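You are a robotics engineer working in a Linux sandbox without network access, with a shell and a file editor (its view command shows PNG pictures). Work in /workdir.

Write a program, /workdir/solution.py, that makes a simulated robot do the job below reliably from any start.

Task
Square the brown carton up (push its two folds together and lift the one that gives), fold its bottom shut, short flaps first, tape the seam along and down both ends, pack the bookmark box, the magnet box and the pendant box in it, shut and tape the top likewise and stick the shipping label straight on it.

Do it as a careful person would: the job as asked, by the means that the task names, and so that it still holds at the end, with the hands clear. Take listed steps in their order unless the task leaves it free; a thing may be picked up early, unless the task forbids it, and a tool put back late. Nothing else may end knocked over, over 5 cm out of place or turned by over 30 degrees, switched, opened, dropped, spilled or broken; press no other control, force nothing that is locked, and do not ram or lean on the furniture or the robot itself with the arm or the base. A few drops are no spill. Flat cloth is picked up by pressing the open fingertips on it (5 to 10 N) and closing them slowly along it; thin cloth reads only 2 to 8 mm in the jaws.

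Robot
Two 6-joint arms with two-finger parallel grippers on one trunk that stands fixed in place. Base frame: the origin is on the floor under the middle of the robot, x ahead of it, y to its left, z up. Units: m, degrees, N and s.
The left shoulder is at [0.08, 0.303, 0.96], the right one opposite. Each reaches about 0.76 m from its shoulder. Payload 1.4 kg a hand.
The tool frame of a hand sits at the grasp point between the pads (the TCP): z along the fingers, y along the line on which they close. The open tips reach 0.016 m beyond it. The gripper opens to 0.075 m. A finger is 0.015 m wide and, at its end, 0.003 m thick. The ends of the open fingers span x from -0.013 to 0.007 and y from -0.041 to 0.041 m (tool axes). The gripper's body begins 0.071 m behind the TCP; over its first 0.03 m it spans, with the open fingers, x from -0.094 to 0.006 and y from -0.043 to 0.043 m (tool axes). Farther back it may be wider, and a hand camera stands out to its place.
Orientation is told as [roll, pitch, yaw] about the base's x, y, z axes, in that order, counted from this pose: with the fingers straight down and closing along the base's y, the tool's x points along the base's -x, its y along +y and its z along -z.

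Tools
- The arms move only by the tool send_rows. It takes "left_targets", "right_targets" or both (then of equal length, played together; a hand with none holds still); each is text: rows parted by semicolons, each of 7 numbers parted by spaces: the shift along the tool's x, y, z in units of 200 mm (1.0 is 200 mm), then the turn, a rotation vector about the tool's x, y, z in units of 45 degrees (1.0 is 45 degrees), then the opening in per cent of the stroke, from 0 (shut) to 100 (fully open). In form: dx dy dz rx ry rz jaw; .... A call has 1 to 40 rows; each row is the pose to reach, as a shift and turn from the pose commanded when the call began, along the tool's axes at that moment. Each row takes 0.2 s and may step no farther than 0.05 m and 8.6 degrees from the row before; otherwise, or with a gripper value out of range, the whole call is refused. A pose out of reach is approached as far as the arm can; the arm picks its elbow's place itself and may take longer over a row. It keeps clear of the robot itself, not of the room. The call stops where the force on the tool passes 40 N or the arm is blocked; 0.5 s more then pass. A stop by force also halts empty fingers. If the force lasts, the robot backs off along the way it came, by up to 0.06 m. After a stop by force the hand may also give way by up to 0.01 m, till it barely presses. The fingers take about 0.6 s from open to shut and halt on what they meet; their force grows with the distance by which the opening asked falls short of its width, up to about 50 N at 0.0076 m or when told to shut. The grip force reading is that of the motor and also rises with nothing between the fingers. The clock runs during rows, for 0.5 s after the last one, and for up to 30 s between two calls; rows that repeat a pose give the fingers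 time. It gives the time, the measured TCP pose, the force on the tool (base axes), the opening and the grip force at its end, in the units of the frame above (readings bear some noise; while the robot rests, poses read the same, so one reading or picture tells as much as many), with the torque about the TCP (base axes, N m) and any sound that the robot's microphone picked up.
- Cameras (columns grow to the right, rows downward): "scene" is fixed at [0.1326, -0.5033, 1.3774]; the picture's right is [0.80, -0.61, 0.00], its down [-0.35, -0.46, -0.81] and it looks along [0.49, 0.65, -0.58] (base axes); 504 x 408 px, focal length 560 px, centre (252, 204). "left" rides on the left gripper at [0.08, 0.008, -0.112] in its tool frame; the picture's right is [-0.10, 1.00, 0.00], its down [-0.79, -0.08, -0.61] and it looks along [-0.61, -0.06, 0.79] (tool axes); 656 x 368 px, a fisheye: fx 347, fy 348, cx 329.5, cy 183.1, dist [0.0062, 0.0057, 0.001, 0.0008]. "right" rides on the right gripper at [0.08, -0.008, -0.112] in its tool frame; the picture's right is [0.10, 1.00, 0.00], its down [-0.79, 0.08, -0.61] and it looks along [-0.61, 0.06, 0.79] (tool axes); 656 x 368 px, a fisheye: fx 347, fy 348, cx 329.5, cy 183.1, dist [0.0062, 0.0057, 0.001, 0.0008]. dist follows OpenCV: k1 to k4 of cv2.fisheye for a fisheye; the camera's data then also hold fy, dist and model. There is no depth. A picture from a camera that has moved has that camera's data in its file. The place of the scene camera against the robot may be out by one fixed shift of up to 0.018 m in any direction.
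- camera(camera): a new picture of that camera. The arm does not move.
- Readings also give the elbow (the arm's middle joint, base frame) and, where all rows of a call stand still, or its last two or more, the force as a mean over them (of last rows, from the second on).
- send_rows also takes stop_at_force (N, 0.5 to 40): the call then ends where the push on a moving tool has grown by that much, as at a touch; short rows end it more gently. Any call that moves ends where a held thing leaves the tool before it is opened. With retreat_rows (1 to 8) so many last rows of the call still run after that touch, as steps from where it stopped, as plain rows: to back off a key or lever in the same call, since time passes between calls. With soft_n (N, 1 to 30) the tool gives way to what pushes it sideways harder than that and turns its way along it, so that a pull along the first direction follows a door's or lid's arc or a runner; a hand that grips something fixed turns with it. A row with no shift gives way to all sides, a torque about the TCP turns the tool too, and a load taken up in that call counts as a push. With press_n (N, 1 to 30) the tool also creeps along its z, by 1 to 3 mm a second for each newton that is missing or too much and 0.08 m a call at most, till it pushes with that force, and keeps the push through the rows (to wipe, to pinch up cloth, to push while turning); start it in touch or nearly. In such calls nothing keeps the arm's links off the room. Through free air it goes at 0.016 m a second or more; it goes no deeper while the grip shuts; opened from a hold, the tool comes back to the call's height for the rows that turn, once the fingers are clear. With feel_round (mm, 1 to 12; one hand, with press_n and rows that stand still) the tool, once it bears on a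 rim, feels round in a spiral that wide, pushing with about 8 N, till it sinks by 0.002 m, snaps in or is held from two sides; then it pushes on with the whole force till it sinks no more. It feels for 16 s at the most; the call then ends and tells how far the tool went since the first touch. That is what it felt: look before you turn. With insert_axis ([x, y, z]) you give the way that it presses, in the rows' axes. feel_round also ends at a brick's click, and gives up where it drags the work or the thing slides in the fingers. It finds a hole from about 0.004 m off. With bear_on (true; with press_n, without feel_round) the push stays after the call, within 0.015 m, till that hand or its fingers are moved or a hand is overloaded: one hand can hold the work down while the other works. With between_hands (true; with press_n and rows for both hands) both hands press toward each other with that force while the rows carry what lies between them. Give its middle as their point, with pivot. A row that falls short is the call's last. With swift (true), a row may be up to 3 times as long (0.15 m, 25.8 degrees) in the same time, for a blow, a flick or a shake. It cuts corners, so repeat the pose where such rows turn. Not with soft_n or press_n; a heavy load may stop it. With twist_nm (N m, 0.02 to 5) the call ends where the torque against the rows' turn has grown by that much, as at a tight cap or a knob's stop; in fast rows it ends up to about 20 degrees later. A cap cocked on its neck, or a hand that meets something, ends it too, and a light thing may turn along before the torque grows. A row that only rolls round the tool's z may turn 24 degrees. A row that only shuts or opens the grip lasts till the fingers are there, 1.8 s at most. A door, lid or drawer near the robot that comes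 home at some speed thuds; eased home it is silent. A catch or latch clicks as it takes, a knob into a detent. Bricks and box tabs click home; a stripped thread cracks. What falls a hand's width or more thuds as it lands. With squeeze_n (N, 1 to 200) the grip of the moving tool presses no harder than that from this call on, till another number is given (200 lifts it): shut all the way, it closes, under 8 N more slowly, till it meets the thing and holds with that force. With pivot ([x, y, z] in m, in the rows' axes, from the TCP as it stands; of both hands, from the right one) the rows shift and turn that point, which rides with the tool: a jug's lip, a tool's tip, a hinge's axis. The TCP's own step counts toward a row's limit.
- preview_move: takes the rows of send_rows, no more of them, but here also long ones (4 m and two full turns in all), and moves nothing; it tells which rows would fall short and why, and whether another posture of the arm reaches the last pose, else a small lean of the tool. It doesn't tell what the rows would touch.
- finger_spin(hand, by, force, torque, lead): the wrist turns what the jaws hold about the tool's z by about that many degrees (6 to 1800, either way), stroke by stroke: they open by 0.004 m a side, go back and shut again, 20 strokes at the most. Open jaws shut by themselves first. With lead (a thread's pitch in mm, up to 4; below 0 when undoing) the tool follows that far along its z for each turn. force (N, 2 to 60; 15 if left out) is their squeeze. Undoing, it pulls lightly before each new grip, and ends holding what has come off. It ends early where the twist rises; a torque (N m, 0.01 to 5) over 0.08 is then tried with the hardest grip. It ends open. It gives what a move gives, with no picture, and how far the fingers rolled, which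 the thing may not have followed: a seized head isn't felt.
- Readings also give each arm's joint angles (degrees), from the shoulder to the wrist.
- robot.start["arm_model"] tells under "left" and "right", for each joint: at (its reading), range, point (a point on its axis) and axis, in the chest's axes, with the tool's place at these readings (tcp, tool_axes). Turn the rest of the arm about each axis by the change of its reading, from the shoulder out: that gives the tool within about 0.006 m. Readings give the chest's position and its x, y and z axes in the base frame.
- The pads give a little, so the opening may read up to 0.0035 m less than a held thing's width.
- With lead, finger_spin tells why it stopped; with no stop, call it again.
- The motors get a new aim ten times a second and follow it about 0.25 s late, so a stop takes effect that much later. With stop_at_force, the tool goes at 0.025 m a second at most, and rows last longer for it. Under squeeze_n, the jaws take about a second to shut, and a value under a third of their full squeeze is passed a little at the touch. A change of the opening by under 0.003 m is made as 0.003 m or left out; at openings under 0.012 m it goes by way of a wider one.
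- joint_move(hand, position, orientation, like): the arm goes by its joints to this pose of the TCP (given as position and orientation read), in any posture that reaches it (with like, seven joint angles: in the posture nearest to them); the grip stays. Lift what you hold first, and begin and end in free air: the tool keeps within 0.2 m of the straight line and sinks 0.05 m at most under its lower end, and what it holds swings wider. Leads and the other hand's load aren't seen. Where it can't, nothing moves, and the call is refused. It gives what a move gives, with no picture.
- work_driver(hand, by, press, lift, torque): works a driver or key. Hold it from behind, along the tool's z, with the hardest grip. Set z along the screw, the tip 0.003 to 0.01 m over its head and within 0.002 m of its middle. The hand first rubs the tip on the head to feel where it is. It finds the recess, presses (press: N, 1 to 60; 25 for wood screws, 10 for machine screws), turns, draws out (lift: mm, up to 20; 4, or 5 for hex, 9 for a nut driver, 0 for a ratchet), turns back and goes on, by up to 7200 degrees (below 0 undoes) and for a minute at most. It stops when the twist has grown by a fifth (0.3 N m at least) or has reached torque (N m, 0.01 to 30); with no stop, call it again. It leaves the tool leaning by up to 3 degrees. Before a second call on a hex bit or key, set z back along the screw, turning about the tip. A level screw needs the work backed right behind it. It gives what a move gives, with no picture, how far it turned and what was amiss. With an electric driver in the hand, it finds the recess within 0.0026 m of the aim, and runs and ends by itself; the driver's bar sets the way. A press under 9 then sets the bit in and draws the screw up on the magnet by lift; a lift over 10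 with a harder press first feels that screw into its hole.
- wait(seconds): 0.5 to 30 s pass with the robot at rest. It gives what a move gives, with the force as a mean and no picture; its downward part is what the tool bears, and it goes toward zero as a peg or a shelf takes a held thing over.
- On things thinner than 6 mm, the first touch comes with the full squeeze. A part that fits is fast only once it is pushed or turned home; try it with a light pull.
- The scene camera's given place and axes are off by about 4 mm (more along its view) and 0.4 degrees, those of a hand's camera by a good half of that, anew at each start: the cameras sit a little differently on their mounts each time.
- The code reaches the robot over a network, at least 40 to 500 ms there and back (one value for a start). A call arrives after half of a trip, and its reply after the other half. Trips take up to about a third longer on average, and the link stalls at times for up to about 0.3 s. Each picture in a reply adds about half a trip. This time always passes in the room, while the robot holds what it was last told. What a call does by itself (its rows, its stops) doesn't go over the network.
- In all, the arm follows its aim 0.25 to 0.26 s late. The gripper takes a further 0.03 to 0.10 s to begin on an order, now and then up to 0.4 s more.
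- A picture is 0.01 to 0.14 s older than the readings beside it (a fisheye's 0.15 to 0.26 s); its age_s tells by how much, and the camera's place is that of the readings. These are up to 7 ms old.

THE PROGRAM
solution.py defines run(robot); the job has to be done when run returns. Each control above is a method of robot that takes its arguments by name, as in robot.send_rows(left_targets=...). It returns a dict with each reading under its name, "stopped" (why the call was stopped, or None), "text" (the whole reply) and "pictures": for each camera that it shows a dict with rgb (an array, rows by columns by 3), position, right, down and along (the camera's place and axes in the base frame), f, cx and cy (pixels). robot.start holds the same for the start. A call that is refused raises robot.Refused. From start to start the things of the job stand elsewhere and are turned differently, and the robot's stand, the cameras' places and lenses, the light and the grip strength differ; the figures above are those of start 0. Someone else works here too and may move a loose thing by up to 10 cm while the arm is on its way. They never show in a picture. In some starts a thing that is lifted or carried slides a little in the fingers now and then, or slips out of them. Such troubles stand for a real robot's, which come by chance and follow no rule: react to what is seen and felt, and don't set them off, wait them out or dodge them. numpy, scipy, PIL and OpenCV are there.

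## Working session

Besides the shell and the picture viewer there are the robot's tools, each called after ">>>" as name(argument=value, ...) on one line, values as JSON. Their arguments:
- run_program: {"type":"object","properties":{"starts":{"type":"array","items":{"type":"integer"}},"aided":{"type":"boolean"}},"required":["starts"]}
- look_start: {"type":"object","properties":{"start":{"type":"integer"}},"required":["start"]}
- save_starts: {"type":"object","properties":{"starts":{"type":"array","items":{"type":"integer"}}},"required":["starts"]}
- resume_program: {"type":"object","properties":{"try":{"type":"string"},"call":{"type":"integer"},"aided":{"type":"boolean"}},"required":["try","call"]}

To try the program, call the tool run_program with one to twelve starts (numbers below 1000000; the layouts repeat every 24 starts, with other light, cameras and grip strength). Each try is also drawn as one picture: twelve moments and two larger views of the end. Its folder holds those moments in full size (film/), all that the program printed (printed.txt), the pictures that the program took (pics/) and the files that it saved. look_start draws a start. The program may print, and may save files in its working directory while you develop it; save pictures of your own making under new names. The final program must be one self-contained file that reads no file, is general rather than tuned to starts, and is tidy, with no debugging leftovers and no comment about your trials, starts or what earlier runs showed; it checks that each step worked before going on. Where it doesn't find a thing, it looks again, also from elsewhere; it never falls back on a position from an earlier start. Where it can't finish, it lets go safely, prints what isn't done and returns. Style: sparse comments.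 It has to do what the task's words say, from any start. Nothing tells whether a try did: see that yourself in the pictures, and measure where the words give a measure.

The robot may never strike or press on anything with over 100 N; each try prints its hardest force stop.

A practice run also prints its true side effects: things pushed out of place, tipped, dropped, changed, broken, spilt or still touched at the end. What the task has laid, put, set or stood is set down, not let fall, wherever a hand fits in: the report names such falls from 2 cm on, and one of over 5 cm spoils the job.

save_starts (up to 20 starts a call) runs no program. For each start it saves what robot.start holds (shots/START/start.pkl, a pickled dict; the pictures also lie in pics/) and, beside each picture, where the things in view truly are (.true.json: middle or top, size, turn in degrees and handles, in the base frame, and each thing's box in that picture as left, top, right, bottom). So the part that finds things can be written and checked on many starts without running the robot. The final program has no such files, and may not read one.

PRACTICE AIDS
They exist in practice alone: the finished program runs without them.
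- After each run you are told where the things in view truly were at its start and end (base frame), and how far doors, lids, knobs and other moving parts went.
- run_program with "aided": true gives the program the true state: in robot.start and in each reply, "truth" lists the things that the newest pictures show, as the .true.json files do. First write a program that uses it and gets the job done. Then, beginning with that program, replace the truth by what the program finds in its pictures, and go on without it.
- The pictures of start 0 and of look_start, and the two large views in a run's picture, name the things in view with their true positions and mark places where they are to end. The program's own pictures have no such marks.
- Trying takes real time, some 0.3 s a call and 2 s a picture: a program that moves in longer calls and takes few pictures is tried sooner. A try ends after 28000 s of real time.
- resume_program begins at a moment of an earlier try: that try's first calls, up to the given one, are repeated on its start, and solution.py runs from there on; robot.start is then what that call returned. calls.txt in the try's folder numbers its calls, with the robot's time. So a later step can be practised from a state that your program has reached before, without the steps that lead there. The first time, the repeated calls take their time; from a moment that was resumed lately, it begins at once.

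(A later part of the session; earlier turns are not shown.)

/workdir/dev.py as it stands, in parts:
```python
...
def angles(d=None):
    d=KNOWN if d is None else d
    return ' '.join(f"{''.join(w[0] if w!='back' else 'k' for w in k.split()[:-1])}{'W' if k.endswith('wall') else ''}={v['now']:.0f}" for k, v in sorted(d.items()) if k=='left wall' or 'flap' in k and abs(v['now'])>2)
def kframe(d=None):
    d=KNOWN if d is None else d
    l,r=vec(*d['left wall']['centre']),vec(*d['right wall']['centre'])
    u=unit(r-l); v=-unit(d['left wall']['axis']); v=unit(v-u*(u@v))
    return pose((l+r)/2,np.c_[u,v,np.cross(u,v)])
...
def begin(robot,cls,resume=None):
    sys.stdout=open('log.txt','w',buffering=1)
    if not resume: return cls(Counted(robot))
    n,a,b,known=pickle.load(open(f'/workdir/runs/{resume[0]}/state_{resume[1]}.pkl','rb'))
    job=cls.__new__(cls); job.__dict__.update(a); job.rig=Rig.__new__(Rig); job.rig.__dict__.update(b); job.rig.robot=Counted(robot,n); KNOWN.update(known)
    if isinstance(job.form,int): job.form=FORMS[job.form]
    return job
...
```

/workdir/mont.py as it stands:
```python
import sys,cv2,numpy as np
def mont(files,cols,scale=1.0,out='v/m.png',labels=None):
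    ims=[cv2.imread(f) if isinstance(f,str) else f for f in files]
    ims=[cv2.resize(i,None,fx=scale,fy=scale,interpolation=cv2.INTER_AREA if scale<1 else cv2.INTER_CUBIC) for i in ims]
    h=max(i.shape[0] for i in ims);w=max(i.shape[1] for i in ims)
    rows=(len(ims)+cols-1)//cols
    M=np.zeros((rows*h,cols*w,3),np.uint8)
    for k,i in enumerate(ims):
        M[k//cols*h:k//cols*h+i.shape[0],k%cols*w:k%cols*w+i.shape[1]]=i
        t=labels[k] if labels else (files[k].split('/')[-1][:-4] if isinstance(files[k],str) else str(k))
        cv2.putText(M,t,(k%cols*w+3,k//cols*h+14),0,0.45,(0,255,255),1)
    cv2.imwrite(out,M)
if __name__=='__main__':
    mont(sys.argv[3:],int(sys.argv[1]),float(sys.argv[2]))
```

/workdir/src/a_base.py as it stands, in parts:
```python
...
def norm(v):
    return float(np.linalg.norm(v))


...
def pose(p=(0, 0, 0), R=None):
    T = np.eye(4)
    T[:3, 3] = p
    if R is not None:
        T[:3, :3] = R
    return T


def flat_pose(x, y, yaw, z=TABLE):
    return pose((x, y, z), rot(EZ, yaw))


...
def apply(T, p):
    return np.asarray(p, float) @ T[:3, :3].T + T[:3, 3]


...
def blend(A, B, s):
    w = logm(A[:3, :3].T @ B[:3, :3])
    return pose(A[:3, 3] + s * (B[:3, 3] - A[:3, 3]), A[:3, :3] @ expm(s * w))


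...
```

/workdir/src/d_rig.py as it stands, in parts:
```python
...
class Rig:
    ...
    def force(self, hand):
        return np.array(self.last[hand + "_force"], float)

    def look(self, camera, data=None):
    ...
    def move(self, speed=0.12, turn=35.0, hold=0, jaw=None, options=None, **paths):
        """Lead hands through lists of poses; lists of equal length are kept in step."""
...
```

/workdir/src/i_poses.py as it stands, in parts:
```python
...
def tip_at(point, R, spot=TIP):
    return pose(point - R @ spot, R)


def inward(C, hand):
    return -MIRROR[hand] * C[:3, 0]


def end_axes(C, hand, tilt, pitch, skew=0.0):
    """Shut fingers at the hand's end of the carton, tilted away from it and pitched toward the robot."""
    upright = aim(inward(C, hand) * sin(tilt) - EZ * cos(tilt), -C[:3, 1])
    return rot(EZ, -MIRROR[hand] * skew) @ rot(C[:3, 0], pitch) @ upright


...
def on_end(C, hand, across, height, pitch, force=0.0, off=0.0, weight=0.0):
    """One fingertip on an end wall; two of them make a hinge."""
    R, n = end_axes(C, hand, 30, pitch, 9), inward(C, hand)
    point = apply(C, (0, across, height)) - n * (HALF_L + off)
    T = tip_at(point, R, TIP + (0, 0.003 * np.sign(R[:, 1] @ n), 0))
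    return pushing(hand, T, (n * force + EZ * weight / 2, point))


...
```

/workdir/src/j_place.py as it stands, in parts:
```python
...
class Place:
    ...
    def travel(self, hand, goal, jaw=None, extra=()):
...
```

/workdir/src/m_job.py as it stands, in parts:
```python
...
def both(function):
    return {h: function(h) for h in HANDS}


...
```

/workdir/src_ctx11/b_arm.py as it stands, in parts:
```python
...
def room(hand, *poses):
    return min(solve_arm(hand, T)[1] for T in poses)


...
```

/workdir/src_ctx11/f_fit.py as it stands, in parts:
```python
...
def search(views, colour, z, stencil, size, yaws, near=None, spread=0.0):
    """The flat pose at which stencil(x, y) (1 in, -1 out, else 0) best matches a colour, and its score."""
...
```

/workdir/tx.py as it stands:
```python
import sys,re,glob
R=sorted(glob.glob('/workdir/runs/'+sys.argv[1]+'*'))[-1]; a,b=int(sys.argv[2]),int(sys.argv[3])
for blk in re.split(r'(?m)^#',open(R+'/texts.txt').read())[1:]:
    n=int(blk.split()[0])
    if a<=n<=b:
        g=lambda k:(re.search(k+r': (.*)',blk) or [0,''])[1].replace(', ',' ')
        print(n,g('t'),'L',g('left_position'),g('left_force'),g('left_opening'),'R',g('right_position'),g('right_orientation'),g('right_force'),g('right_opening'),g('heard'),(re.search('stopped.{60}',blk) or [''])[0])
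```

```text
truly, at the start (base frame, m): brown carton middle [0.369, -0.098, 0.742], turned -69.0 degrees; bookmark box middle [0.422, 0.183, 0.751], turned -93.0 degrees; brown carton inside top [0.327, -0.113, 0.818], turned -69.0 degrees; magnet box middle [0.28, 0.183, 0.755], turned 173.0 degrees; pendant box middle [0.547, 0.006, 0.757], turned 54.0 degrees; shipping label middle [0.525, 0.185, 0.815], turned -85.0 degrees; brown carton left bottom flap middle [0.277, -0.095, 0.748], turned to 0.0 degrees (shut 90.0, open 0.0); brown carton front bottom flap middle [0.286, -0.129, 0.742], turned to 0.0 degrees (shut 90.0, open 0.0); brown carton left wall middle [0.357, -0.065, 0.748], turned to 2.0 degrees (shut 90.0, open 0.0); brown carton left top flap middle [0.436, -0.035, 0.748], turned to 0.0 degrees (shut 90.0, open 0.0); label feeder middle [0.551, 0.188, 0.777], turned -85.0 degrees; brown carton front top flap middle [0.452, -0.066, 0.742], turned to 0.0 degrees (shut 90.0, open 0.0); brown carton back bottom flap middle [0.339, -0.269, 0.751], turned to 0.0 degrees (shut 90.0, open 0.0); brown carton back wall middle [0.422, -0.238, 0.751], turned to 178.0 degrees (shut 90.0, open 0.0); brown carton right bottom flap middle [0.355, -0.301, 0.744], turned to -0.0 degrees (shut 90.0, open 0.0); brown carton right wall middle [0.435, -0.271, 0.744], turned to 2.0 degrees (shut 90.0, open 0.0)
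truly, at the end (base frame, m): brown carton middle [0.452, -0.16, 0.742], turned -89.0 degrees; bookmark box middle [0.422, 0.183, 0.751], turned -93.0 degrees; magnet box middle [0.28, 0.183, 0.755], turned 173.0 degrees; pendant box middle [0.559, 0.034, 0.757], turned 58.0 degrees; shipping label middle [0.525, 0.185, 0.815], turned -85.0 degrees; brown carton back wall middle [0.452, -0.154, 0.895], turned to 87.7 degrees (shut 90.0, open 0.0); brown carton back top flap middle [0.541, -0.152, 0.895], turned to 0.1 degrees (shut 90.0, open 0.0); brown carton back bottom flap middle [0.363, -0.155, 0.895], turned to 0.1 degrees (shut 90.0, open 0.0); brown carton left bottom flap middle [0.365, -0.046, 0.819], turned to -0.0 degrees (shut 90.0, open 0.0); brown carton left wall middle [0.45, -0.045, 0.819], turned to 92.3 degrees (shut 90.0, open 0.0); brown carton left top flap middle [0.535, -0.043, 0.819], turned to 0.0 degrees (shut 90.0, open 0.0); brown carton right wall middle [0.454, -0.269, 0.819], turned to 92.3 degrees (shut 90.0, open 0.0); brown carton right top flap middle [0.539, -0.267, 0.819], turned to 0.0 degrees (shut 90.0, open 0.0); brown carton right bottom flap middle [0.369, -0.27, 0.819], turned to 0.0 degrees (shut 90.0, open 0.0); brown carton front top flap middle [0.541, -0.158, 0.742], turned to 1.1 degrees (shut 90.0, open 0.0); brown carton front bottom flap middle [0.363, -0.161, 0.742], turned to 1.0 degrees (shut 90.0, open 0.0)
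truly, parts that move: brown carton left bottom flap turns from 90 (shut) to 0 (open) degrees: 0 at the start, 0 to 0 on the way, -0 at the end; brown carton front bottom flap turns from 90 (shut) to 0 (open) degrees: 0 at the start, 0 to 1 on the way, 1 at the end; brown carton left wall turns from 90 (shut) to 0 (open) degrees: 2 at the start, 2 to 135 on the way, 92.3 at the end; brown carton left top flap turns from 90 (shut) to 0 (open) degrees: 0 at the start, 0 to 0 on the way, 0 at the end; brown carton front top flap turns from 90 (shut) to 0 (open) degrees: 0 at the start, 0 to 1.1 on the way, 1.1 at the end; brown carton back bottom flap turns from 90 (shut) to 0 (open) degrees: 0 at the start, 0 to 0.1 on the way, 0.1 at the end; brown carton back wall turns from 90 (shut) to 0 (open) degrees: 178 at the start, 45 to 178 on the way, 87.7 at the end; brown carton right bottom flap turns from 90 (shut) to 0 (open) degrees: -0 at the start, -0 to -0 on the way, 0 at the end

start 37: the program ran to its end; ended at 1198 s after 565 calls; force stops 0; side effects: none; picture: runs/065_start37/film.png
truly, at the start (base frame, m): brown carton middle [0.418, -0.168, 0.742], turned -98.0 degrees; bookmark box middle [0.469, 0.026, 0.751], turned 7.0 degrees; brown carton inside top [0.374, -0.162, 0.818], turned -98.0 degrees; magnet box middle [0.397, 0.139, 0.755], turned 37.0 degrees; pendant box middle [0.674, -0.015, 0.757], turned -102.0 degrees; shipping label middle [0.595, 0.138, 0.815], turned -93.0 degrees; brown carton back wall middle [0.398, -0.317, 0.751], turned to 178.0 degrees (shut 90.0, open 0.0); brown carton back bottom flap middle [0.31, -0.305, 0.751], turned to 0.0 degrees (shut 90.0, open 0.0); brown carton front bottom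 flap middle [0.33, -0.156, 0.742], turned to 0.0 degrees (shut 90.0, open 0.0); brown carton right bottom flap middle [0.309, -0.34, 0.744], turned to -0.0 degrees (shut 90.0, open 0.0); brown carton right wall middle [0.393, -0.352, 0.744], turned to 2.0 degrees (shut 90.0, open 0.0); brown carton left bottom flap middle [0.339, -0.122, 0.748], turned to 0.0 degrees (shut 90.0, open 0.0); brown carton left wall middle [0.423, -0.133, 0.748], turned to 2.0 degrees (shut 90.0, open 0.0); brown carton back top flap middle [0.486, -0.329, 0.751], turned to 0.0 degrees (shut 90.0, open 0.0); brown carton front top flap middle [0.506, -0.18, 0.742], turned to 0.0 degrees (shut 90.0, open 0.0); brown carton right top flap middle [0.477, -0.363, 0.744], turned to -0.0 degrees (shut 90.0, open 0.0)
truly, at the end (base frame, m): brown carton middle [0.514, -0.156, 0.792], turned -93.0 degrees; shipping label middle [0.411, -0.156, 0.845], turned 178.0 degrees; brown carton right top flap middle [0.432, -0.227, 0.839], turned to 90.0 degrees (shut 90.0, open 0.0); brown carton back top flap middle [0.399, -0.153, 0.843], turned to 90.3 degrees (shut 90.0, open 0.0); brown carton right wall middle [0.431, -0.265, 0.792], turned to 88.2 degrees (shut 90.0, open 0.0); brown carton front top flap middle [0.476, -0.154, 0.843], turned to 90.2 degrees (shut 90.0, open 0.0); brown carton back wall middle [0.36, -0.151, 0.792], turned to 91.8 degrees (shut 90.0, open 0.0); brown carton left top flap middle [0.443, -0.08, 0.839], turned to 90.0 degrees (shut 90.0, open 0.0); brown carton left wall middle [0.444, -0.042, 0.792], turned to 88.2 degrees (shut 90.0, open 0.0); label feeder middle [0.621, 0.136, 0.777], turned -93.0 degrees; red tape gun middle [0.521, -0.494, 0.769], turned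 5.0 degrees
truly, parts that move: brown carton back wall turns from 90 (shut) to 0 (open) degrees: 178 at the start, 45 to 178 on the way, 91.8 at the end; brown carton back bottom flap turns from 90 (shut) to 0 (open) degrees: 0 at the start, 0 to 90.3 on the way, 90 at the end; brown carton front bottom flap turns from 90 (shut) to 0 (open) degrees: 0 at the start, 0 to 90.3 on the way, 90.2 at the end; brown carton right bottom flap turns from 90 (shut) to 0 (open) degrees: -0 at the start, -0 to 146.7 on the way, 89.7 at the end; brown carton right wall turns from 90 (shut) to 0 (open) degrees: 2 at the start, 2 to 135 on the way, 88.2 at the end; brown carton left bottom flap turns from 90 (shut) to 0 (open) degrees: 0 at the start, 0 to 143.7 on the way, 89.7 at the end; brown carton left wall turns from 90 (shut) to 0 (open) degrees: 2 at the start, 2 to 135 on the way, 88.2 at the end; brown carton back top flap turns from 90 (shut) to 0 (open) degrees: 0 at the start, 0 to 90.3 on the way, 90.3 at the end

start 32: the program ran to its end; ended at 1302 s after 608 calls; force stops 0; side effects: magnet box was let fall 2 cm into its place; picture: runs/065_start32/film.png
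truly, at the start (base frame, m): brown carton middle [0.376, -0.109, 0.742], turned -71.0 degrees; bookmark box middle [0.515, 0.172, 0.751], turned -111.0 degrees; brown carton inside top [0.333, -0.123, 0.818], turned -71.0 degrees; magnet box middle [0.349, 0.135, 0.755], turned 18.0 degrees; pendant box middle [0.585, -0.11, 0.757], turned -163.0 degrees; shipping label middle [0.641, 0.085, 0.815], turned -63.0 degrees; brown carton left bottom flap middle [0.284, -0.103, 0.748], turned to 0.0 degrees (shut 90.0, open 0.0); brown carton front bottom flap middle [0.292, -0.138, 0.742], turned to 0.0 degrees (shut 90.0, open 0.0); brown carton left wall middle [0.364, -0.075, 0.748], turned to 2.0 degrees (shut 90.0, open 0.0); brown carton left top flap middle [0.444, -0.048, 0.748], turned to 0.0 degrees (shut 90.0, open 0.0); brown carton back bottom flap middle [0.341, -0.279, 0.751], turned to 0.0 degrees (shut 90.0, open 0.0); brown carton back wall middle [0.425, -0.25, 0.751], turned to 178.0 degrees (shut 90.0, open 0.0); brown carton front top flap middle [0.46, -0.079, 0.742], turned to 0.0 degrees (shut 90.0, open 0.0); brown carton right bottom flap middle [0.356, -0.311, 0.744], turned to -0.0 degrees (shut 90.0, open 0.0); brown carton right wall middle [0.436, -0.284, 0.744], turned to 2.0 degrees (shut 90.0, open 0.0); brown carton back top flap middle [0.509, -0.221, 0.751], turned to 0.0 degrees (shut 90.0, open 0.0)
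truly, at the end (base frame, m): brown carton middle [0.494, -0.148, 0.792], turned -94.0 degrees; shipping label middle [0.704, 0.114, 0.813], turned -62.0 degrees; brown carton right top flap middle [0.412, -0.22, 0.839], turned to 90.0 degrees (shut 90.0, open 0.0); brown carton back top flap middle [0.379, -0.147, 0.843], turned to 90.3 degrees (shut 90.0, open 0.0); brown carton front top flap middle [0.456, -0.146, 0.843], turned to 90.2 degrees (shut 90.0, open 0.0); brown carton left top flap middle [0.424, -0.073, 0.839], turned to 90.0 degrees (shut 90.0, open 0.0); brown carton right wall middle [0.411, -0.258, 0.792], turned to 87.8 degrees (shut 90.0, open 0.0); brown carton back wall middle [0.341, -0.144, 0.792], turned to 92.2 degrees (shut 90.0, open 0.0); brown carton left wall middle [0.424, -0.035, 0.792], turned to 87.8 degrees (shut 90.0, open 0.0); red tape gun middle [0.504, -0.517, 0.769], turned -5.0 degrees; leaflet middle [0.811, -0.225, 0.873], turned -82.0 degrees; label feeder middle [0.664, 0.097, 0.777], turned -63.0 degrees
truly, parts that move: brown carton left bottom flap turns from 90 (shut) to 0 (open) degrees: 0 at the start, 0 to 143.4 on the way, 89.7 at the end; brown carton front bottom flap turns from 90 (shut) to 0 (open) degrees: 0 at the start, -0.1 to 90.3 on the way, 90.2 at the end; brown carton left wall turns from 90 (shut) to 0 (open) degrees: 2 at the start, 2 to 135 on the way, 87.8 at the end; brown carton left top flap turns from 90 (shut) to 0 (open) degrees: 0 at the start, 0 to 142.6 on the way, 90 at the end; brown carton back bottom flap turns from 90 (shut) to 0 (open) degrees: 0 at the start, -1.5 to 90.3 on the way, 90 at the end; brown carton back wall turns from 90 (shut) to 0 (open) degrees: 178 at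 the start, 45 to 178 on the way, 92.2 at the end; brown carton front top flap turns from 90 (shut) to 0 (open) degrees: 0 at the start, -0.4 to 90.3 on the way, 90.2 at the end; brown carton right bottom flap turns from 90 (shut) to 0 (open) degrees: -0 at the start, -0 to 144.6 on the way, 89.7 at the end
```

```bash
cd /workdir; for s in 34 39 26 27 32 29; do echo "=== $s"; tail -12 runs/065_start$s/log.txt | sed 's/np.float64//g; s/  */ /g' | cut -c1-200; done
```

```text
=== 34
 fit scene [ 0.2 -2.8 1.4 16.5 0. ] 0.42
Traceback (most recent call last):
 File "/workdir/dev.py", line 94, in devrun
 File "/workdir/src/m_job.py", line 409, in attempt
 File "/workdir/src/m_job.py", line 198, in stand_up
 File "/workdir/src/m_job.py", line 203, in settle
 File "/workdir/src/j_place.py", line 192, in measure
 File "/workdir/src/j_place.py", line 178, in view_carton
 File "/workdir/src/j_place.py", line 140, in seek
dev.Failed: the carton is not to be seen
[#166 307s] END | l p=[ 0.477 -0.044 1.133] e=[-1. -0. -0.] F=[ 3.2 -1. 0.1] o=0.0 | r p=[ 0.424 -0.284 0.919] e=[ 0. -1. 0.] F=[-1.4 0.3 0.4] o=0.0
 carton true-in-frame [13. 62. 79.] yaw -15.6 z-axis [-0. 0. 1.] lW=93 | b 7 3 -1.9 | m 8 0 0.2 | p 9 2 0.5 | gun 10 4 0.3
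=== 39
 fit scene [151.1 19.9 25.2 8.6 -0.5] 0.31
Traceback (most recent call last):
 File "/workdir/dev.py", line 94, in devrun
 File "/workdir/src/m_job.py", line 409, in attempt
 File "/workdir/src/m_job.py", line 198, in stand_up
 File "/workdir/src/m_job.py", line 203, in settle
 File "/workdir/src/j_place.py", line 192, in measure
 File "/workdir/src/j_place.py", line 178, in view_carton
 File "/workdir/src/j_place.py", line 140, in seek
dev.Failed: the carton is not to be seen
[#211 397s] END | l p=[0.241 0.134 1.022] e=[2. 0. 1.] F=[-0.4 0.7 0.1] o=0.0 | r p=[ 0.462 -0.119 1.109] e=[-0. 0. -1.] F=[-2.2 0.4 -0.9] o=0.0
 carton true-in-frame [92. 51. 79.] yaw -1.4 z-axis [-0. 0. 1.] lW=92 | b -10 8 1.1 | m -10 4 1.3 | p -6 12 1.4 | gun 7 6 1.2
=== 26
 box pendant 1 0.24 [-31.5 -1.5 -67. ] 0.96
 !#391 {'stopped in row 6 (left hand)': "the force on the tool changed by as much as was asked; the commanded pose now lies on the row's line, as far along as the tool got", 'stopped': "stopped in row
 box pendant 1 0.23 [ 94.5 -30. 62. ] 0.62
Traceback (most recent call last):
 File "/workdir/dev.py", line 94, in devrun
 File "/workdir/src/m_job.py", line 409, in attempt
 File "/workdir/src/m_job.py", line 432, in <lambda>
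 File "/workdir/src/k_boxes.py", line 209, in pack
 File "/workdir/src/k_boxes.py", line 192, in fetch
dev.Failed: the pendant box cannot be taken
[#398 743s] END | l p=[0.518 0.073 0.878] e=[-0. -0. -4.] F=[ 2.4 -0.6 -0.5] o=75.1 | r p=[ 0.367 -0.278 1.034] e=[-0. 1. -1.] F=[-0.3 -0.1 -1. ] o=0.0
 carton true-in-frame [-12. 5. 52.] yaw 0.2 z-axis [-1. -0.04 0. ] kb=90 fb=90 lb=90 lW=88 rb=90 | p 187 -10 2.0 | gun -23 -16 -2.0
=== 27
 fit left [ 0.9 -0.9 0.1 0. -4.6] 0.94
 !#578 {'stopped in row 3 (left hand)': 'the held thing left the tool; the commanded pose is now the measured one', 'stopped': 'stopped in row 3 (left hand): the held thing left the tool; the commande
[#579 1260s] label (-24, -1, 38, 8) 0.005 | l p=[0.518 0.045 0.822] e=[0. 0. 0.] F=[-0.8 0.1 -0.5] o=0.0
 fit left [ 0.7 0.2 0. 0. -4.6] 0.94
[#607 1338s] label (-24, -1, 38, 8) 0.004 | l p=[0.485 0.024 0.945] e=[-0. -0. -2.] F=[ 0.7 0.3 -0.6] o=0.0
Traceback (most recent call last):
 File "/workdir/dev.py", line 94, in devrun
 File "/workdir/src/m_job.py", line 409, in attempt
 File "/workdir/src/m_job.py", line 392, in stick_label
dev.Failed: the label does not stay on the carton
[#624 1388s] END | l p=[0.365 0.277 1.035] e=[-2. -2. 1.] F=[ 1.1 -0.4 1. ] o=0.0 | r p=[ 0.423 -0.159 0.933] e=[-0. -0. 1.] F=[ 0.7 -0.1 1.1] o=0.0
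 carton true-in-frame [-5. 4. 52.] yaw 0.2 z-axis [-1. 0.02 0. ] kb=90 kt=90 fb=90 ft=90 lb=90 lt=90 lW=88 rb=90 rt=90 | gun -5 -3 0.6
=== 32
[#534 1109s] label (-24, -1, 38, 8) 0.010 | l p=[0.522 0.051 0.945] e=[ 2. -0. -2.] F=[-1. -0.9 -0.5] o=0.0
 fit left [-0.2 -1.3 -0. 0. -2.8] 0.88
[#562 1182s] label (-24, -1, 38, 8) 0.010 | l p=[0.524 0.052 0.945] e=[ 2. -0. -2.] F=[ 0.2 1.9 -0.8] o=0.0
 fit left [-0.9 0.4 -0.2 0. -3.1] 0.89
[#590 1254s] label (-24, -1, 38, 8) 0.010 | l p=[0.523 0.051 0.945] e=[ 2. -1. -2.] F=[ 0.9 0.5 -1. ] o=0.0
Traceback (most recent call last):
 File "/workdir/dev.py", line 94, in devrun
 File "/workdir/src/m_job.py", line 409, in attempt
 File "/workdir/src/m_job.py", line 392, in stick_label
dev.Failed: the label does not stay on the carton
[#607 1301s] END | l p=[0.364 0.276 1.033] e=[-3. -3. -2.] F=[ 0.8 -0.7 -0.1] o=0.0 | r p=[ 0.417 -0.166 0.946] e=[-1. -1. 0.] F=[-0.3 0.7 0.4] o=0.0
 carton true-in-frame [15. -9. 52.] yaw -2.8 z-axis [-1. 0.06 0. ] kb=90 kt=90 fb=90 ft=90 lb=90 lt=90 lW=88 rb=90 rt=90 | gun 11 26 4.4
=== 29
OUT OF REACH left [ 0. 83. 16. 59. 49. -24.]
 !#349 {'left hand out of reach, approached as far as the arm can': 'row 14 (row 14: joint 4 at its end (1 is at the shoulder); short by 0.019 m and 3.0 degrees)'}
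 travel off left out of reach [ 0.272 47.467] [-0.093 -0.061 0.248]
Traceback (most recent call last):
 File "/workdir/dev.py", line 94, in devrun
 File "/workdir/src/m_job.py", line 409, in attempt
 File "/workdir/src/m_job.py", line 170, in square
 File "/workdir/src/m_job.py", line 111, in raise_fold
 File "/workdir/src/j_place.py", line 93, in travel
dev.Failed: the left arm does not get through
[#350 633s] END | l p=[0.534 0.142 1.052] e=[-0. -1. -4.] F=[ 3.9 -0.3 0.9] o=0.0 | r p=[0.415 0.051 0.917] e=[ 0. -1. -2.] F=[-0.9 -0.5 -1.4] o=0.0
 flat -3 -3 -0.1 lW=4 | m -4 2 -0.1 | p -61 -48 -18.8 | b -5 1 -1.0 | gun -5 4 2.0
```

```bash
cd /workdir && for s in 34 39; do echo "=== $s"; sed -n '/^-- 2 /,$p' runs/065_start$s/log.txt | grep -v "box \|^ *lW\|File\|cpu" | grep -v '^\[#.*\] (' | sed 's/np.float64//g; s/  */ /g' | cut -c1-150 | head -24; done; ls runs/065_start34/pics | grep png | sort -n | tail -14 | tr '\n' ' '; ls runs/065_start39/pics | grep png | sort -n | tail -18 | tr '\n' ' '
```

```text
=== 34
-- 2 squaring the carton up 12:32:10
 felt {'left': ((-0.004156347840874708), (-0.006199999999999996)), 'right': ((-0.00407090253059883), (-0.007399999999999996))} {'left': 20, 'right': 2
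 fit right [-16.6 3. -2.3 -2.6 -3.8] 0.86
 fit left [ 6.7 -0.1 1.1 -3.7 -2.4] 0.69
 carton true-in-frame [ -1. -12. 79.] yaw 0.5 z-axis [0. 0. 1.] lW=93 | b 7 3 -1.9 | m 8 0 0.2 | p 9 2 0.5 | gun 10 4 0.3
== 2 done at call 143, 269 s
-- 3 standing it bottom up 12:35:49
 carton true-in-frame [ 8. -46. 129.] yaw -3.8 z-axis [ 0.32 -0.12 0.94] lW=108 | b 7 3 -1.9 | m 8 0 0.2 | p 9 2 0.5 | gun 10 4 0.3
 fit left [ 7.4 -22.9 1.1 -18.6 -0.2] 0.36
 fit left [ 23.1 -32.5 1.2 -5.9 1. ] 0.54
 fit scene [ -1. -17.1 14.8 13.3 -0. ] 0.46
 fit left [-33.3 67.7 -18. 2.7 0. ] 0.11
 fit scene [-0. -3.5 2.1 15. -0. ] 0.44
 fit left [ 8.9 65.1 -2.2 7. -0.4] 0.24
 fit scene [ 0.2 -2.8 1.4 16.5 0. ] 0.42
Traceback (most recent call last):
dev.Failed: the carton is not to be seen
[#166 307s] END | l p=[ 0.477 -0.044 1.133] e=[-1. -0. -0.] F=[ 3.2 -1. 0.1] o=0.0 | r p=[ 0.424 -0.284 0.919] e=[ 0. -1. 0.] F=[-1.4 0.3 0.4] o=0.0
 carton true-in-frame [13. 62. 79.] yaw -15.6 z-axis [-0. 0. 1.] lW=93 | b 7 3 -1.9 | m 8 0 0.2 | p 9 2 0.5 | gun 10 4 0.3
=== 39
-- 2 squaring the carton up 12:34:46
 felt {'left': ((-0.0019510819971189086), (-0.0025999999999999973)), 'right': ((-0.004833023476725984), (-0.008599999999999997))} {'left': 20, 'right'
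 fit right [-11. 0.3 -0.5 -1.5 -3. ] 0.78
 fit left [ 7. 0.9 -0.1 -3. -0.8] 0.66
 carton true-in-frame [ 3. -2. 79.] yaw -1.9 z-axis [0. 0. 1.] lW=93 | b -10 8 1.1 | m -10 4 1.3 | p -6 12 1.4 | gun 7 6 1.2
== 2 done at call 168, 315 s
-- 3 standing it bottom up 12:38:19
 carton true-in-frame [ 28. 12. 135.] yaw -13.4 z-axis [ 0.38 -0.1 0.92] lW=111 | b -10 8 1.1 | m -10 4 1.3 | p -6 12 1.4 | gun 7 6 1.2
 fit left [ 2.7 -20.1 1.8 -16.7 0. ] 0.41
 fit left [-29.2 65.2 0. -2.1 0.3] 0.31
 fit scene [ 4.7 4.7 -0.9 0.9 -0.3] 0.94
 fit left [-173.3 -0.8 0.5 -1.2 -3.5] 0.82
 fit right [147.7 -5.2 -10.5 -11.1 -0. ] 0.43
 fit right [-16.1 0.3 11.4 10.5 -0. ] 0.15
 fit scene [75.5 33.4 24.4 22. -0.1] 0.41
 fit right [ -0.5 2.7 -13.3 -0.7 -0. ] 0.62
 fit left [ 44.5 -14.4 0.2 -22.3 0.1] 0.40
 fit left [-0.1 57.9 5.6 -3.2 1. ] 0.16
 fit scene [149.8 -0.4 31.8 5. 0. ] 0.32
 fit left [-20.3 -13.6 -0.3 -19.1 2. ] 0.47
 fit scene [166.7 16.7 34.4 5.9 -0.6] 0.33
 fit left [ 66.7 1.4 0.5 -22. -0.5] 0.37
 fit scene [151.1 19.9 25.2 8.6 -0.5] 0.31
Traceback (most recent call last):
152_scene.png 154_scene.png 163_right.png 166_left.png 167_scene.png 172_scene.png 178_left.png 182_left.png 183_scene.png 186_left.png 187_scene.png 190_left.png 191_scene.png 192_scene.png 194_scene.png 199_scene.png 205_left.png 208_left.png 209_scene.png 212_left.png 215_right.png 218_right.png 220_scene.png 223_right.png 226_left.png 229_left.png 230_scene.png 233_left.png 234_scene.png 237_left.png 238_scene.png 239_scene.png 
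```

```bash
cd /workdir && python3 mont.py 3 0.9 runs/065_start34/pics/{167,172,183}_scene.png runs/065_start39/pics/{194,199,209}_scene.png; python3 tx.py 065_start34 145 153 | cut -c1-220
```

```text
145 275.2 L [0.4359 0.0089 0.8229] [-0.4 -0.4 0.8] 0.0 R [0.4784 -0.2883 0.8236] [29.6 -27.6 -0.2] [-0.8 0.1 1.1] 0.0  
146 277.6 L [0.4404 -0.0205 0.8257] [-2.4 5.5 0.8] 0.0 R [0.4725 -0.2613 0.8228] [30.5 -27.0 -0.1] [1.8 -4.1 -1.0] 0.0  
147 281.4 L [0.4267 -0.0203 0.9522] [0.4 1.3 -1.4] 0.0 R [0.4422 -0.2525 0.9478] [31.8 -21.5 -3.7] [-0.4 -1.8 -0.7] 0.0  
149 284.0 L [0.4127 -0.0158 0.931] [-0.3 0.1 1.6] 0.0 R [0.4117 -0.2454 0.9266] [32.3 -16.3 -7.6] [-0.5 -0.5 0.6] 0.0  
150 285.7 L [0.4103 -0.0092 0.9185] [-1.6 1.8 -0.4] 0.0 R [0.4127 -0.2506 0.9177] [30.5 -16.4 -7.5] [0.3 0.0 0.8] 0.0  
151 287.4 L [0.4084 0.0262 0.9132] [0.9 -1.0 -1.9] 0.0 R [0.4148 -0.2847 0.9144] [29.0 -17.1 -7.5] [-2.5 1.2 -0.4] 0.0  
152 290.6 L [0.2962 -0.0078 1.0704] [-1.8 1.0 -1.2] 0.0 R [0.4148 -0.2847 0.9145] [29.0 -17.1 -7.5] [-1.3 0.9 -0.1] 0.0  
153 292.0 L [0.2962 -0.0078 1.0704] [-1.3 0.9 -1.5] 0.0 R [0.4148 -0.2847 0.9145] [29.0 -17.1 -7.5] [-2.0 0.5 -0.7] 0.0  
```

View /workdir/v/m.png

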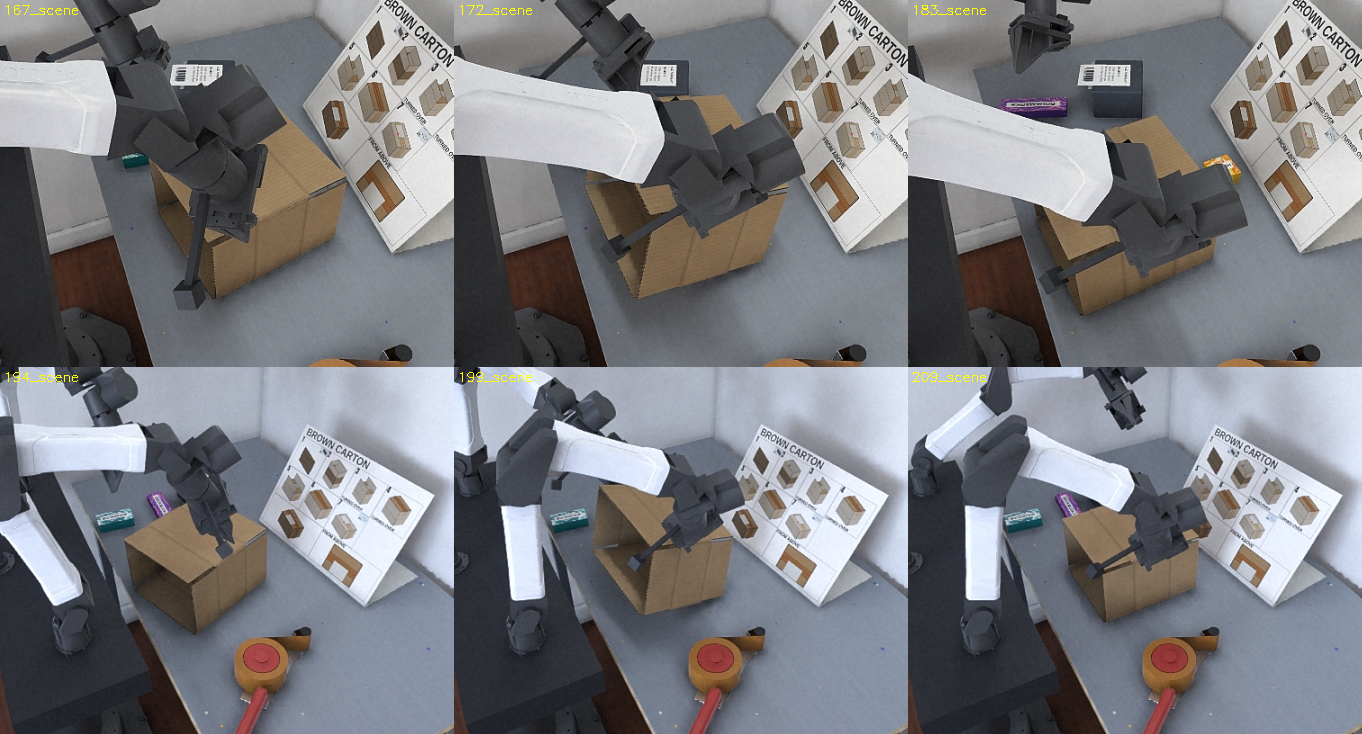

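```bash
cd /workdir && cat > t53.py <<'E'
import re,glob,sys,numpy as np
for R in sorted(glob.glob('runs/06[4-9]_start*')):
    L=open(R+'/log.txt').read()
    m=re.search(r'fit left +\[(.*?)\].*\n +carton true-in-frame (\[.*?\]) yaw (\S+).*?lW=(\d+).*\n.*\n== 2 done at call (\d+).*\n-- 3.*\n(?:.*travel.*\n)* +carton true-in-frame (\[.*?\]) yaw (\S+) z-axis (\[.*?\]).*?lW=(\d+)',L)
    if not m: continue
    n=int(m[5]); T={int(b.split()[0]):b for b in re.split(r'(?m)^#',open(R+'/texts.txt').read())[1:]}
    g=lambda k,f:np.array(eval(re.search(f+r': (.*)',T[k])[1]))
    ks=[k for k in sorted(T) if k>n][:8]
    k=next(k for k in ks if g(k,'left_position')[2]>0.9 and g(k,'right_position')[2]>0.9 and abs(g(k,'left_position')[1]-g(k,'right_position')[1])<0.26); p=max(j for j in T if j<k)
    s=lambda k:'gap %.0f dz %.0f F %.1f %.1f'%(np.linalg.norm(g(k,'left_position')-g(k,'right_position'))*1000,(g(k,'left_position')-g(k,'right_position'))[2]*1000,g(k,'left_force')[1],g(k,'right_force')[1])
    print(R[5:].replace('_start','/'),'dis',m[1].split()[0],m[2],m[3],'lW',m[4],'->',m[9],re.sub(' +',' ',m[8]),'|',s(p),'|',s(k))
E
python3 t53.py
```

```text
064/19 dis 7. [  6. -18.  79.] -1.6 lW 92 -> 82 [0.98 0.02 0.18] | gap 241 dz 11 F 5.5 -3.4 | gap 241 dz 10 F 3.0 -3.5
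064/25 dis 8.2 [ 4. -2. 79.] 0.3 lW 92 -> 86 [ 0.99 0.07 -0.11] | gap 238 dz 6 F 6.5 -5.4 | gap 240 dz 8 F 6.6 -3.7
064/30 dis 5.9 [ 4. -4. 79.] -1.0 lW 93 -> 82 [0.98 0.17 0.1 ] | gap 234 dz 14 F 4.3 -4.7 | gap 234 dz 11 F 5.3 -2.3
064/36 dis 5.9 [-10.   7.  79.] 0.9 lW 93 -> 89 [ 0.99 -0.02 -0.1 ] | gap 238 dz -2 F 3.7 -4.1 | gap 239 dz -3 F 4.3 -1.9
064/37 dis 7. [-7. 12. 79.] -0.4 lW 93 -> 88 [ 0.99 -0.08 -0.1 ] | gap 232 dz 10 F 3.2 -3.0 | gap 232 dz 4 F 5.4 -3.0
065/26 dis 5.8 [-18.   4.  79.] 1.8 lW 92 -> 82 [1. 0.05 0.04] | gap 242 dz -3 F 6.1 -5.2 | gap 240 dz -6 F 5.5 -4.6
065/27 dis 8. [-5.  5. 79.] 2.5 lW 92 -> 86 [1. 0.01 0.06] | gap 239 dz 4 F 5.6 -5.3 | gap 240 dz 3 F 4.7 -2.4
065/28 dis 5.2 [-13.   1.  79.] 1.4 lW 92 -> 90 [ 0.97 -0.1 0.22] | gap 241 dz 1 F 3.6 -4.4 | gap 241 dz -5 F 4.2 -3.8
065/31 dis 7.7 [-2.  3. 79.] -0.1 lW 93 -> 84 [ 0.83 0.06 -0.55] | gap 234 dz 2 F 5.4 -4.7 | gap 238 dz -1 F 4.8 -3.0
065/32 dis 9.5 [ 11. -13.  79.] -2.8 lW 93 -> 84 [ 0.95 0.19 -0.26] | gap 228 dz 29 F 6.0 -5.9 | gap 230 dz 27 F 5.5 -4.8
065/33 dis 7.6 [-12.  10.  79.] 1.0 lW 92 -> 86 [ 0.94 0.01 -0.33] | gap 238 dz -2 F 3.2 -5.6 | gap 238 dz -11 F 3.7 -5.4
065/34 dis 6.7 [ -1. -12.  79.] 0.5 lW 93 -> 108 [ 0.32 -0.12 0.94] | gap 243 dz 3 F 5.5 -4.1 | gap 233 dz 4 F 1.3 -1.8
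065/35 dis 6.4 [-5.  6. 79.] -0.1 lW 93 -> 90 [ 0.99 -0.01 -0.13] | gap 237 dz 1 F 6.7 -5.3 | gap 239 dz 2 F 5.4 -2.3
065/37 dis 7.4 [-6. 12. 79.] -0.4 lW 93 -> 89 [ 0.99 -0.1 0.13] | gap 232 dz 10 F 5.4 -4.6 | gap 232 dz 4 F 4.3 -2.4
065/38 dis 3.4 [-19.  12.  79.] 1.6 lW 92 -> 84 [ 1. -0.02 0.09] | gap 241 dz -8 F 6.3 -4.0 | gap 241 dz -6 F 5.3 -4.5
065/39 dis 7. [ 3. -2. 79.] -1.9 lW 93 -> 111 [ 0.38 -0.1 0.92] | gap 232 dz 11 F 6.4 -4.8 | gap 218 dz 10 F 3.8 -1.8
```

```bash
cd /workdir && cat > solution.py <<'E'
import sys; sys.path.insert(0,'/workdir')
from dev import *
def run(robot):
    job=begin(robot,Job,('065_start34','2')); rig=job.rig
    start, S = job.carton @ pose((0, -0.036, 0)), job.station
    keys=[(blend(start, S, s), 0, height, pitch) for s, height, pitch in ((0, HALF_W, 30),(0,0.09,30),(0,0.105,30), (0, 0.13, 30),(0.05,0.15,30), (0.1, 0.17, 30), (0.3, 0.195, 28))]
    first=keys[0]
    def show(tag):
        rig.look('scene'); rig.look('left'); rig.look('right'); T=kframe()
        s=' '.join(f"{h[0]} tip {(apply(inv(T),apply(rig.at[h],TIP))*1000).round()} F {rig.force(h)}" for h in HANDS)
        print(tag,angles(),'z',T[:3,2].round(2),'u',T[:3,0].round(2),'h %.0f'%((T[2,3]-TABLE)*1000),s)
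    for h in HANDS: job.travel(h, on_end(first[0], h, *first[1:], off=0.025), jaw=0.0)
    show('pre')
    rig.move(speed=0.04, hold=2, **both(lambda h: [on_end(first[0], h, *first[1:], off=0.002), on_end(first[0], h, *first[1:], 5)])); show('pinch')
    for key in keys[1:]:
        rig.move(speed=0.06, hold=1, **both(lambda h: on_end(key[0], h, *key[1:], 5, 0, 1.2))); show(key[2])
E
```

```text
(no output)
```

>>> resume_program(try="065_start34", call=143, aided=true)

```text
start 34: the program ran to its end; ended at 301 s after 33 calls; force stops 0; side effects: order left is still touched; order left bottom is still touched; order back bottom is still touched; picture: runs/066_start34/film.png
truly, at the start (base frame, m): brown carton middle [0.495, -0.102, 0.742], turned -81.0 degrees; bookmark box middle [0.375, 0.253, 0.751], turned 161.0 degrees; brown carton inside top [0.451, -0.109, 0.818], turned -81.0 degrees; magnet box middle [0.38, 0.098, 0.755], turned -7.0 degrees; pendant box middle [0.673, -0.086, 0.757], turned -177.0 degrees; shipping label middle [0.54, 0.227, 0.815], turned -113.0 degrees; brown carton left bottom flap middle [0.405, -0.081, 0.748], turned to 0.0 degrees (shut 90.0, open 0.0); brown carton front bottom flap middle [0.407, -0.116, 0.742], turned to 0.0 degrees (shut 90.0, open 0.0); brown carton back bottom flap middle [0.432, -0.264, 0.751], turned to 0.0 degrees (shut 90.0, open 0.0); brown carton left wall middle [0.489, -0.067, 0.748], turned to 2.0 degrees (shut 90.0, open 0.0); brown carton right bottom flap middle [0.442, -0.298, 0.744], turned to -0.0 degrees (shut 90.0, open 0.0); brown carton back wall middle [0.52, -0.25, 0.751], turned to 178.0 degrees (shut 90.0, open 0.0); label feeder middle [0.564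, 0.217, 0.777], turned -113.0 degrees; brown carton left top flap middle [0.573, -0.053, 0.748], turned to 0.0 degrees (shut 90.0, open 0.0); brown carton front top flap middle [0.583, -0.087, 0.742], turned to 0.0 degrees (shut 90.0, open 0.0); brown carton back top flap middle [0.607, -0.235, 0.751], turned to 0.0 degrees (shut 90.0, open 0.0)
truly, at the end (base frame, m): brown carton middle [0.462, -0.163, 0.788], turned -84.0 degrees; bookmark box middle [0.375, 0.253, 0.751], turned 161.0 degrees; brown carton inside top [0.44, -0.177, 0.873], turned -84.0 degrees; magnet box middle [0.38, 0.098, 0.755], turned -7.0 degrees; shipping label middle [0.54, 0.227, 0.815], turned -113.0 degrees; brown carton left bottom flap middle [0.386, -0.05, 0.897], turned to 0.0 degrees (shut 90.0, open 0.0); brown carton left wall middle [0.468, -0.039, 0.875], turned to 106.6 degrees (shut 90.0, open 0.0); brown carton right bottom flap middle [0.41, -0.271, 0.869], turned to 0.0 degrees (shut 90.0, open 0.0); brown carton right wall middle [0.492, -0.259, 0.847], turned to 106.6 degrees (shut 90.0, open 0.0); brown carton back bottom flap middle [0.412, -0.147, 0.957], turned to 0.0 degrees (shut 90.0, open 0.0); brown carton back wall middle [0.497, -0.135, 0.935], turned to 73.4 degrees (shut 90.0, open 0.0); brown carton left top flap middle [0.549, -0.027, 0.853], turned to 0.0 degrees (shut 90.0, open 0.0); brown carton right top flap middle [0.573, -0.248, 0.825], turned to -0.0 degrees (shut 90.0, open 0.0); brown carton front bottom flap middle [0.377, -0.175, 0.811], turned to 0.0 degrees (shut 90.0, open 0.0); brown carton back top flap middle [0.582, -0.123, 0.912], turned to 0.0 degrees (shut 90.0, open 0.0); brown carton front top flap middle [0.547, -0.151,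 0.765], turned to 0.1 degrees (shut 90.0, open 0.0)
truly, parts that move: brown carton left bottom flap turns from 90 (shut) to 0 (open) degrees: 0 at the start, 0 to 0 on the way, 0 at the end; brown carton front bottom flap turns from 90 (shut) to 0 (open) degrees: 0 at the start, 0 to 0 on the way, 0 at the end; brown carton back bottom flap turns from 90 (shut) to 0 (open) degrees: 0 at the start, 0 to 0 on the way, 0 at the end; brown carton left wall turns from 90 (shut) to 0 (open) degrees: 2 at the start, 2 to 135 on the way, 106.6 at the end; brown carton right bottom flap turns from 90 (shut) to 0 (open) degrees: -0 at the start, -0 to -0 on the way, 0 at the end; brown carton back wall turns from 90 (shut) to 0 (open) degrees: 178 at the start, 45 to 178 on the way, 73.4 at the end; brown carton left top flap turns from 90 (shut) to 0 (open) degrees: 0 at the start, 0 to 0 on the way, 0 at the end; brown carton front top flap turns from 90 (shut) to 0 (open) degrees: 0 at the start, 0 to 0.1 on the way, 0.1 at the end
```

```bash
cd /workdir && sed 's/  */ /g' runs/066_start34/log.txt | cut -c1-200; P=runs/066_start34/pics; L=($(ls $P | grep left.png | sort -n | tail -8)); R=($(ls $P | grep right.png | sort -n | tail -8)); python3 mont.py 3 0.7 $P/${L[1]} $P/${L[4]} $P/${L[7]} $P/${R[1]} $P/${R[4]} $P/${R[7]}
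```

```text
pre lW=93 z [0. 0. 1.] u [ 0.15 -0.99 0. ] h 79 l tip [-142. -23. -1.] F [-0.5 0.7 1.4] r tip [142. -25. -2.] F [ 0.9 -0.2 0.8]
pinch lW=91 z [0. 0. 1.] u [ 0.16 -0.99 0. ] h 79 l tip [-113. -25. 2.] F [-2.4 6.2 0.8] r tip [112. -29. -2.] F [ 1.7 -4.4 -0.7]
0.09 lW=91 z [ 0.01 -0.04 1. ] u [ 0.16 -0.99 -0.04] h 83 l tip [-113. -25. 3.] F [-1.1 3.8 -2. ] r tip [112. -28. 9.] F [ 0.8 -3.8 -1.5]
0.105 lW=94 z [ 0.02 -0.11 0.99] u [ 0.15 -0.98 -0.11] h 91 l tip [-113. -25. 3.] F [-0.3 3.8 -1.7] r tip [111. -28. 24.] F [ 0.5 -4. -1.5]
0.13 lW=104 z [ 0.03 -0.23 0.97] u [ 0.14 -0.96 -0.23] h 105 l tip [-114. -25. 2.] F [-0.1 1.7 -1.1] r tip [100. -28. 49.] F [-0.5 -2.2 -1.4]
0.15 lW=110 z [ 0.04 -0.31 0.95] u [ 0.13 -0.94 -0.31] h 114 l tip [-115. -25. 4.] F [-1. 1.5 -2.2] r tip [ 89. -28. 68.] F [ 0.7 -2.6 -1.1]
0.17 lW=109 z [ 0.13 -0.27 0.95] u [ 0.14 -0.95 -0.29] h 121 l tip [-120. -25. 18.] F [-0.5 0.7 -1.4] r tip [ 85. -37. 74.] F [ 0.5 -1.2 -2. ]
0.195 lW=107 z [ 0.27 -0.09 0.96] u [ 0.11 -0.99 -0.13] h 121 l tip [-129. -30. 55.] F [-0.6 1.3 -2.1] r tip [ 84. -39. 79.] F [ 1.4 -3.8 -1. ]
```

View /workdir/v/m.png

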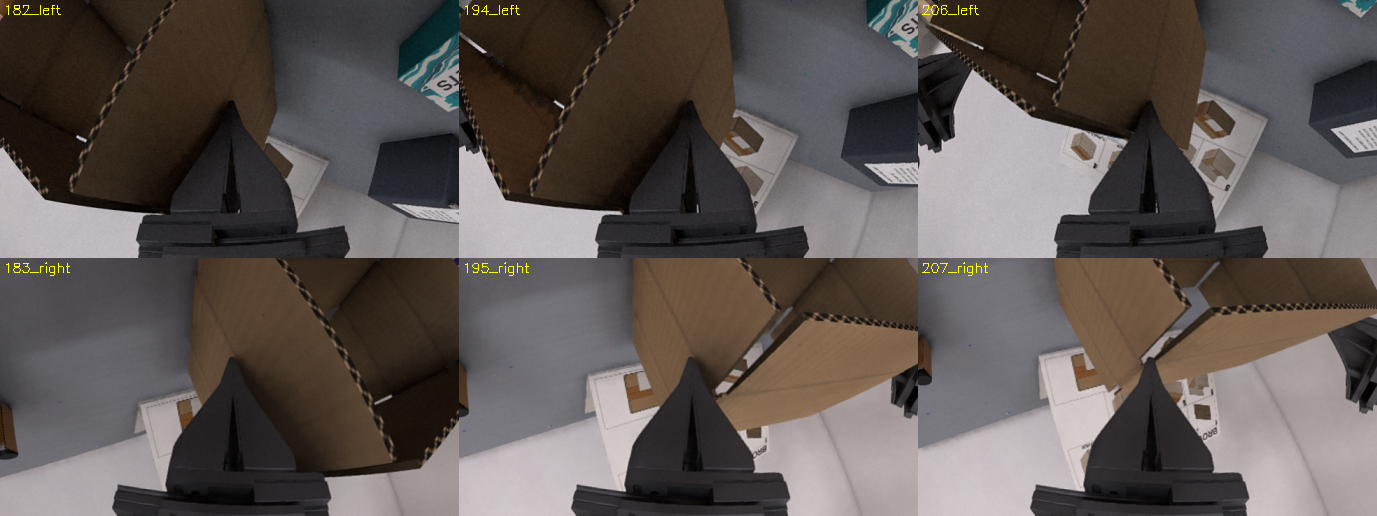

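```bash
cd /workdir; cat > t54.py <<'E'
from dev import *
C=flat_pose(0.45,-0.13,-89)
body=np.array([(x,y,z) for x in (-0.094,0.006) for y in (-0.043,0.043) for z in (-0.071,-0.101)])
for tilt,pitch,skew in ((30,30,9),(30,20,9),(36,30,9),(36,30,4),(40,30,4),(45,30,4)):
    R=end_axes(C,'left',tilt,pitch,skew); n=inward(C,'left'); T=tip_at(apply(C,(-HALF_L,0,0.0785)),R,TIP+(0,0.003*np.sign(R[:,1]@n),0))
    P=(apply(inv(C),apply(T,body))-(-HALF_L,0,0.0785))*1000
    rm=[]
    for h in HANDS:
        R=end_axes(C,h,tilt,pitch,skew)
        rm+=[round(room(h,tip_at(apply(C,(MIRROR[h]*HALF_L,0,z)),R))) for z in (0.0785,0.2)]
    print(tilt,pitch,skew,[tuple(int(v) for v in p) for p in P[P[:,0]>-40]],rm)
E
python3 t54.py
```

```text
30 30 9 [(-13, 29, 128), (-26, 14, 150), (0, -56, 78), (-12, -71, 100)] [64, 66, 49, 57]
30 20 9 [(-17, 50, 120), (-30, 39, 145), (-2, -41, 86), (-15, -53, 110)] [73, 54, 59, 43]
36 30 9 [(-23, 28, 126), (-39, 13, 147), (-9, -57, 76), (-25, -71, 97)] [61, 73, 50, 52]
36 30 4 [(-20, 30, 126), (-37, 17, 147), (-14, -55, 76), (-31, -69, 97)] [62, 71, 50, 50]
40 30 4 [(-27, 30, 125), (-21, -55, 75), (-39, -68, 95)] [61, 71, 45, 45]
45 30 4 [(-35, 31, 123), (-29, -54, 73)] [59, 65, 39, 39]
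```

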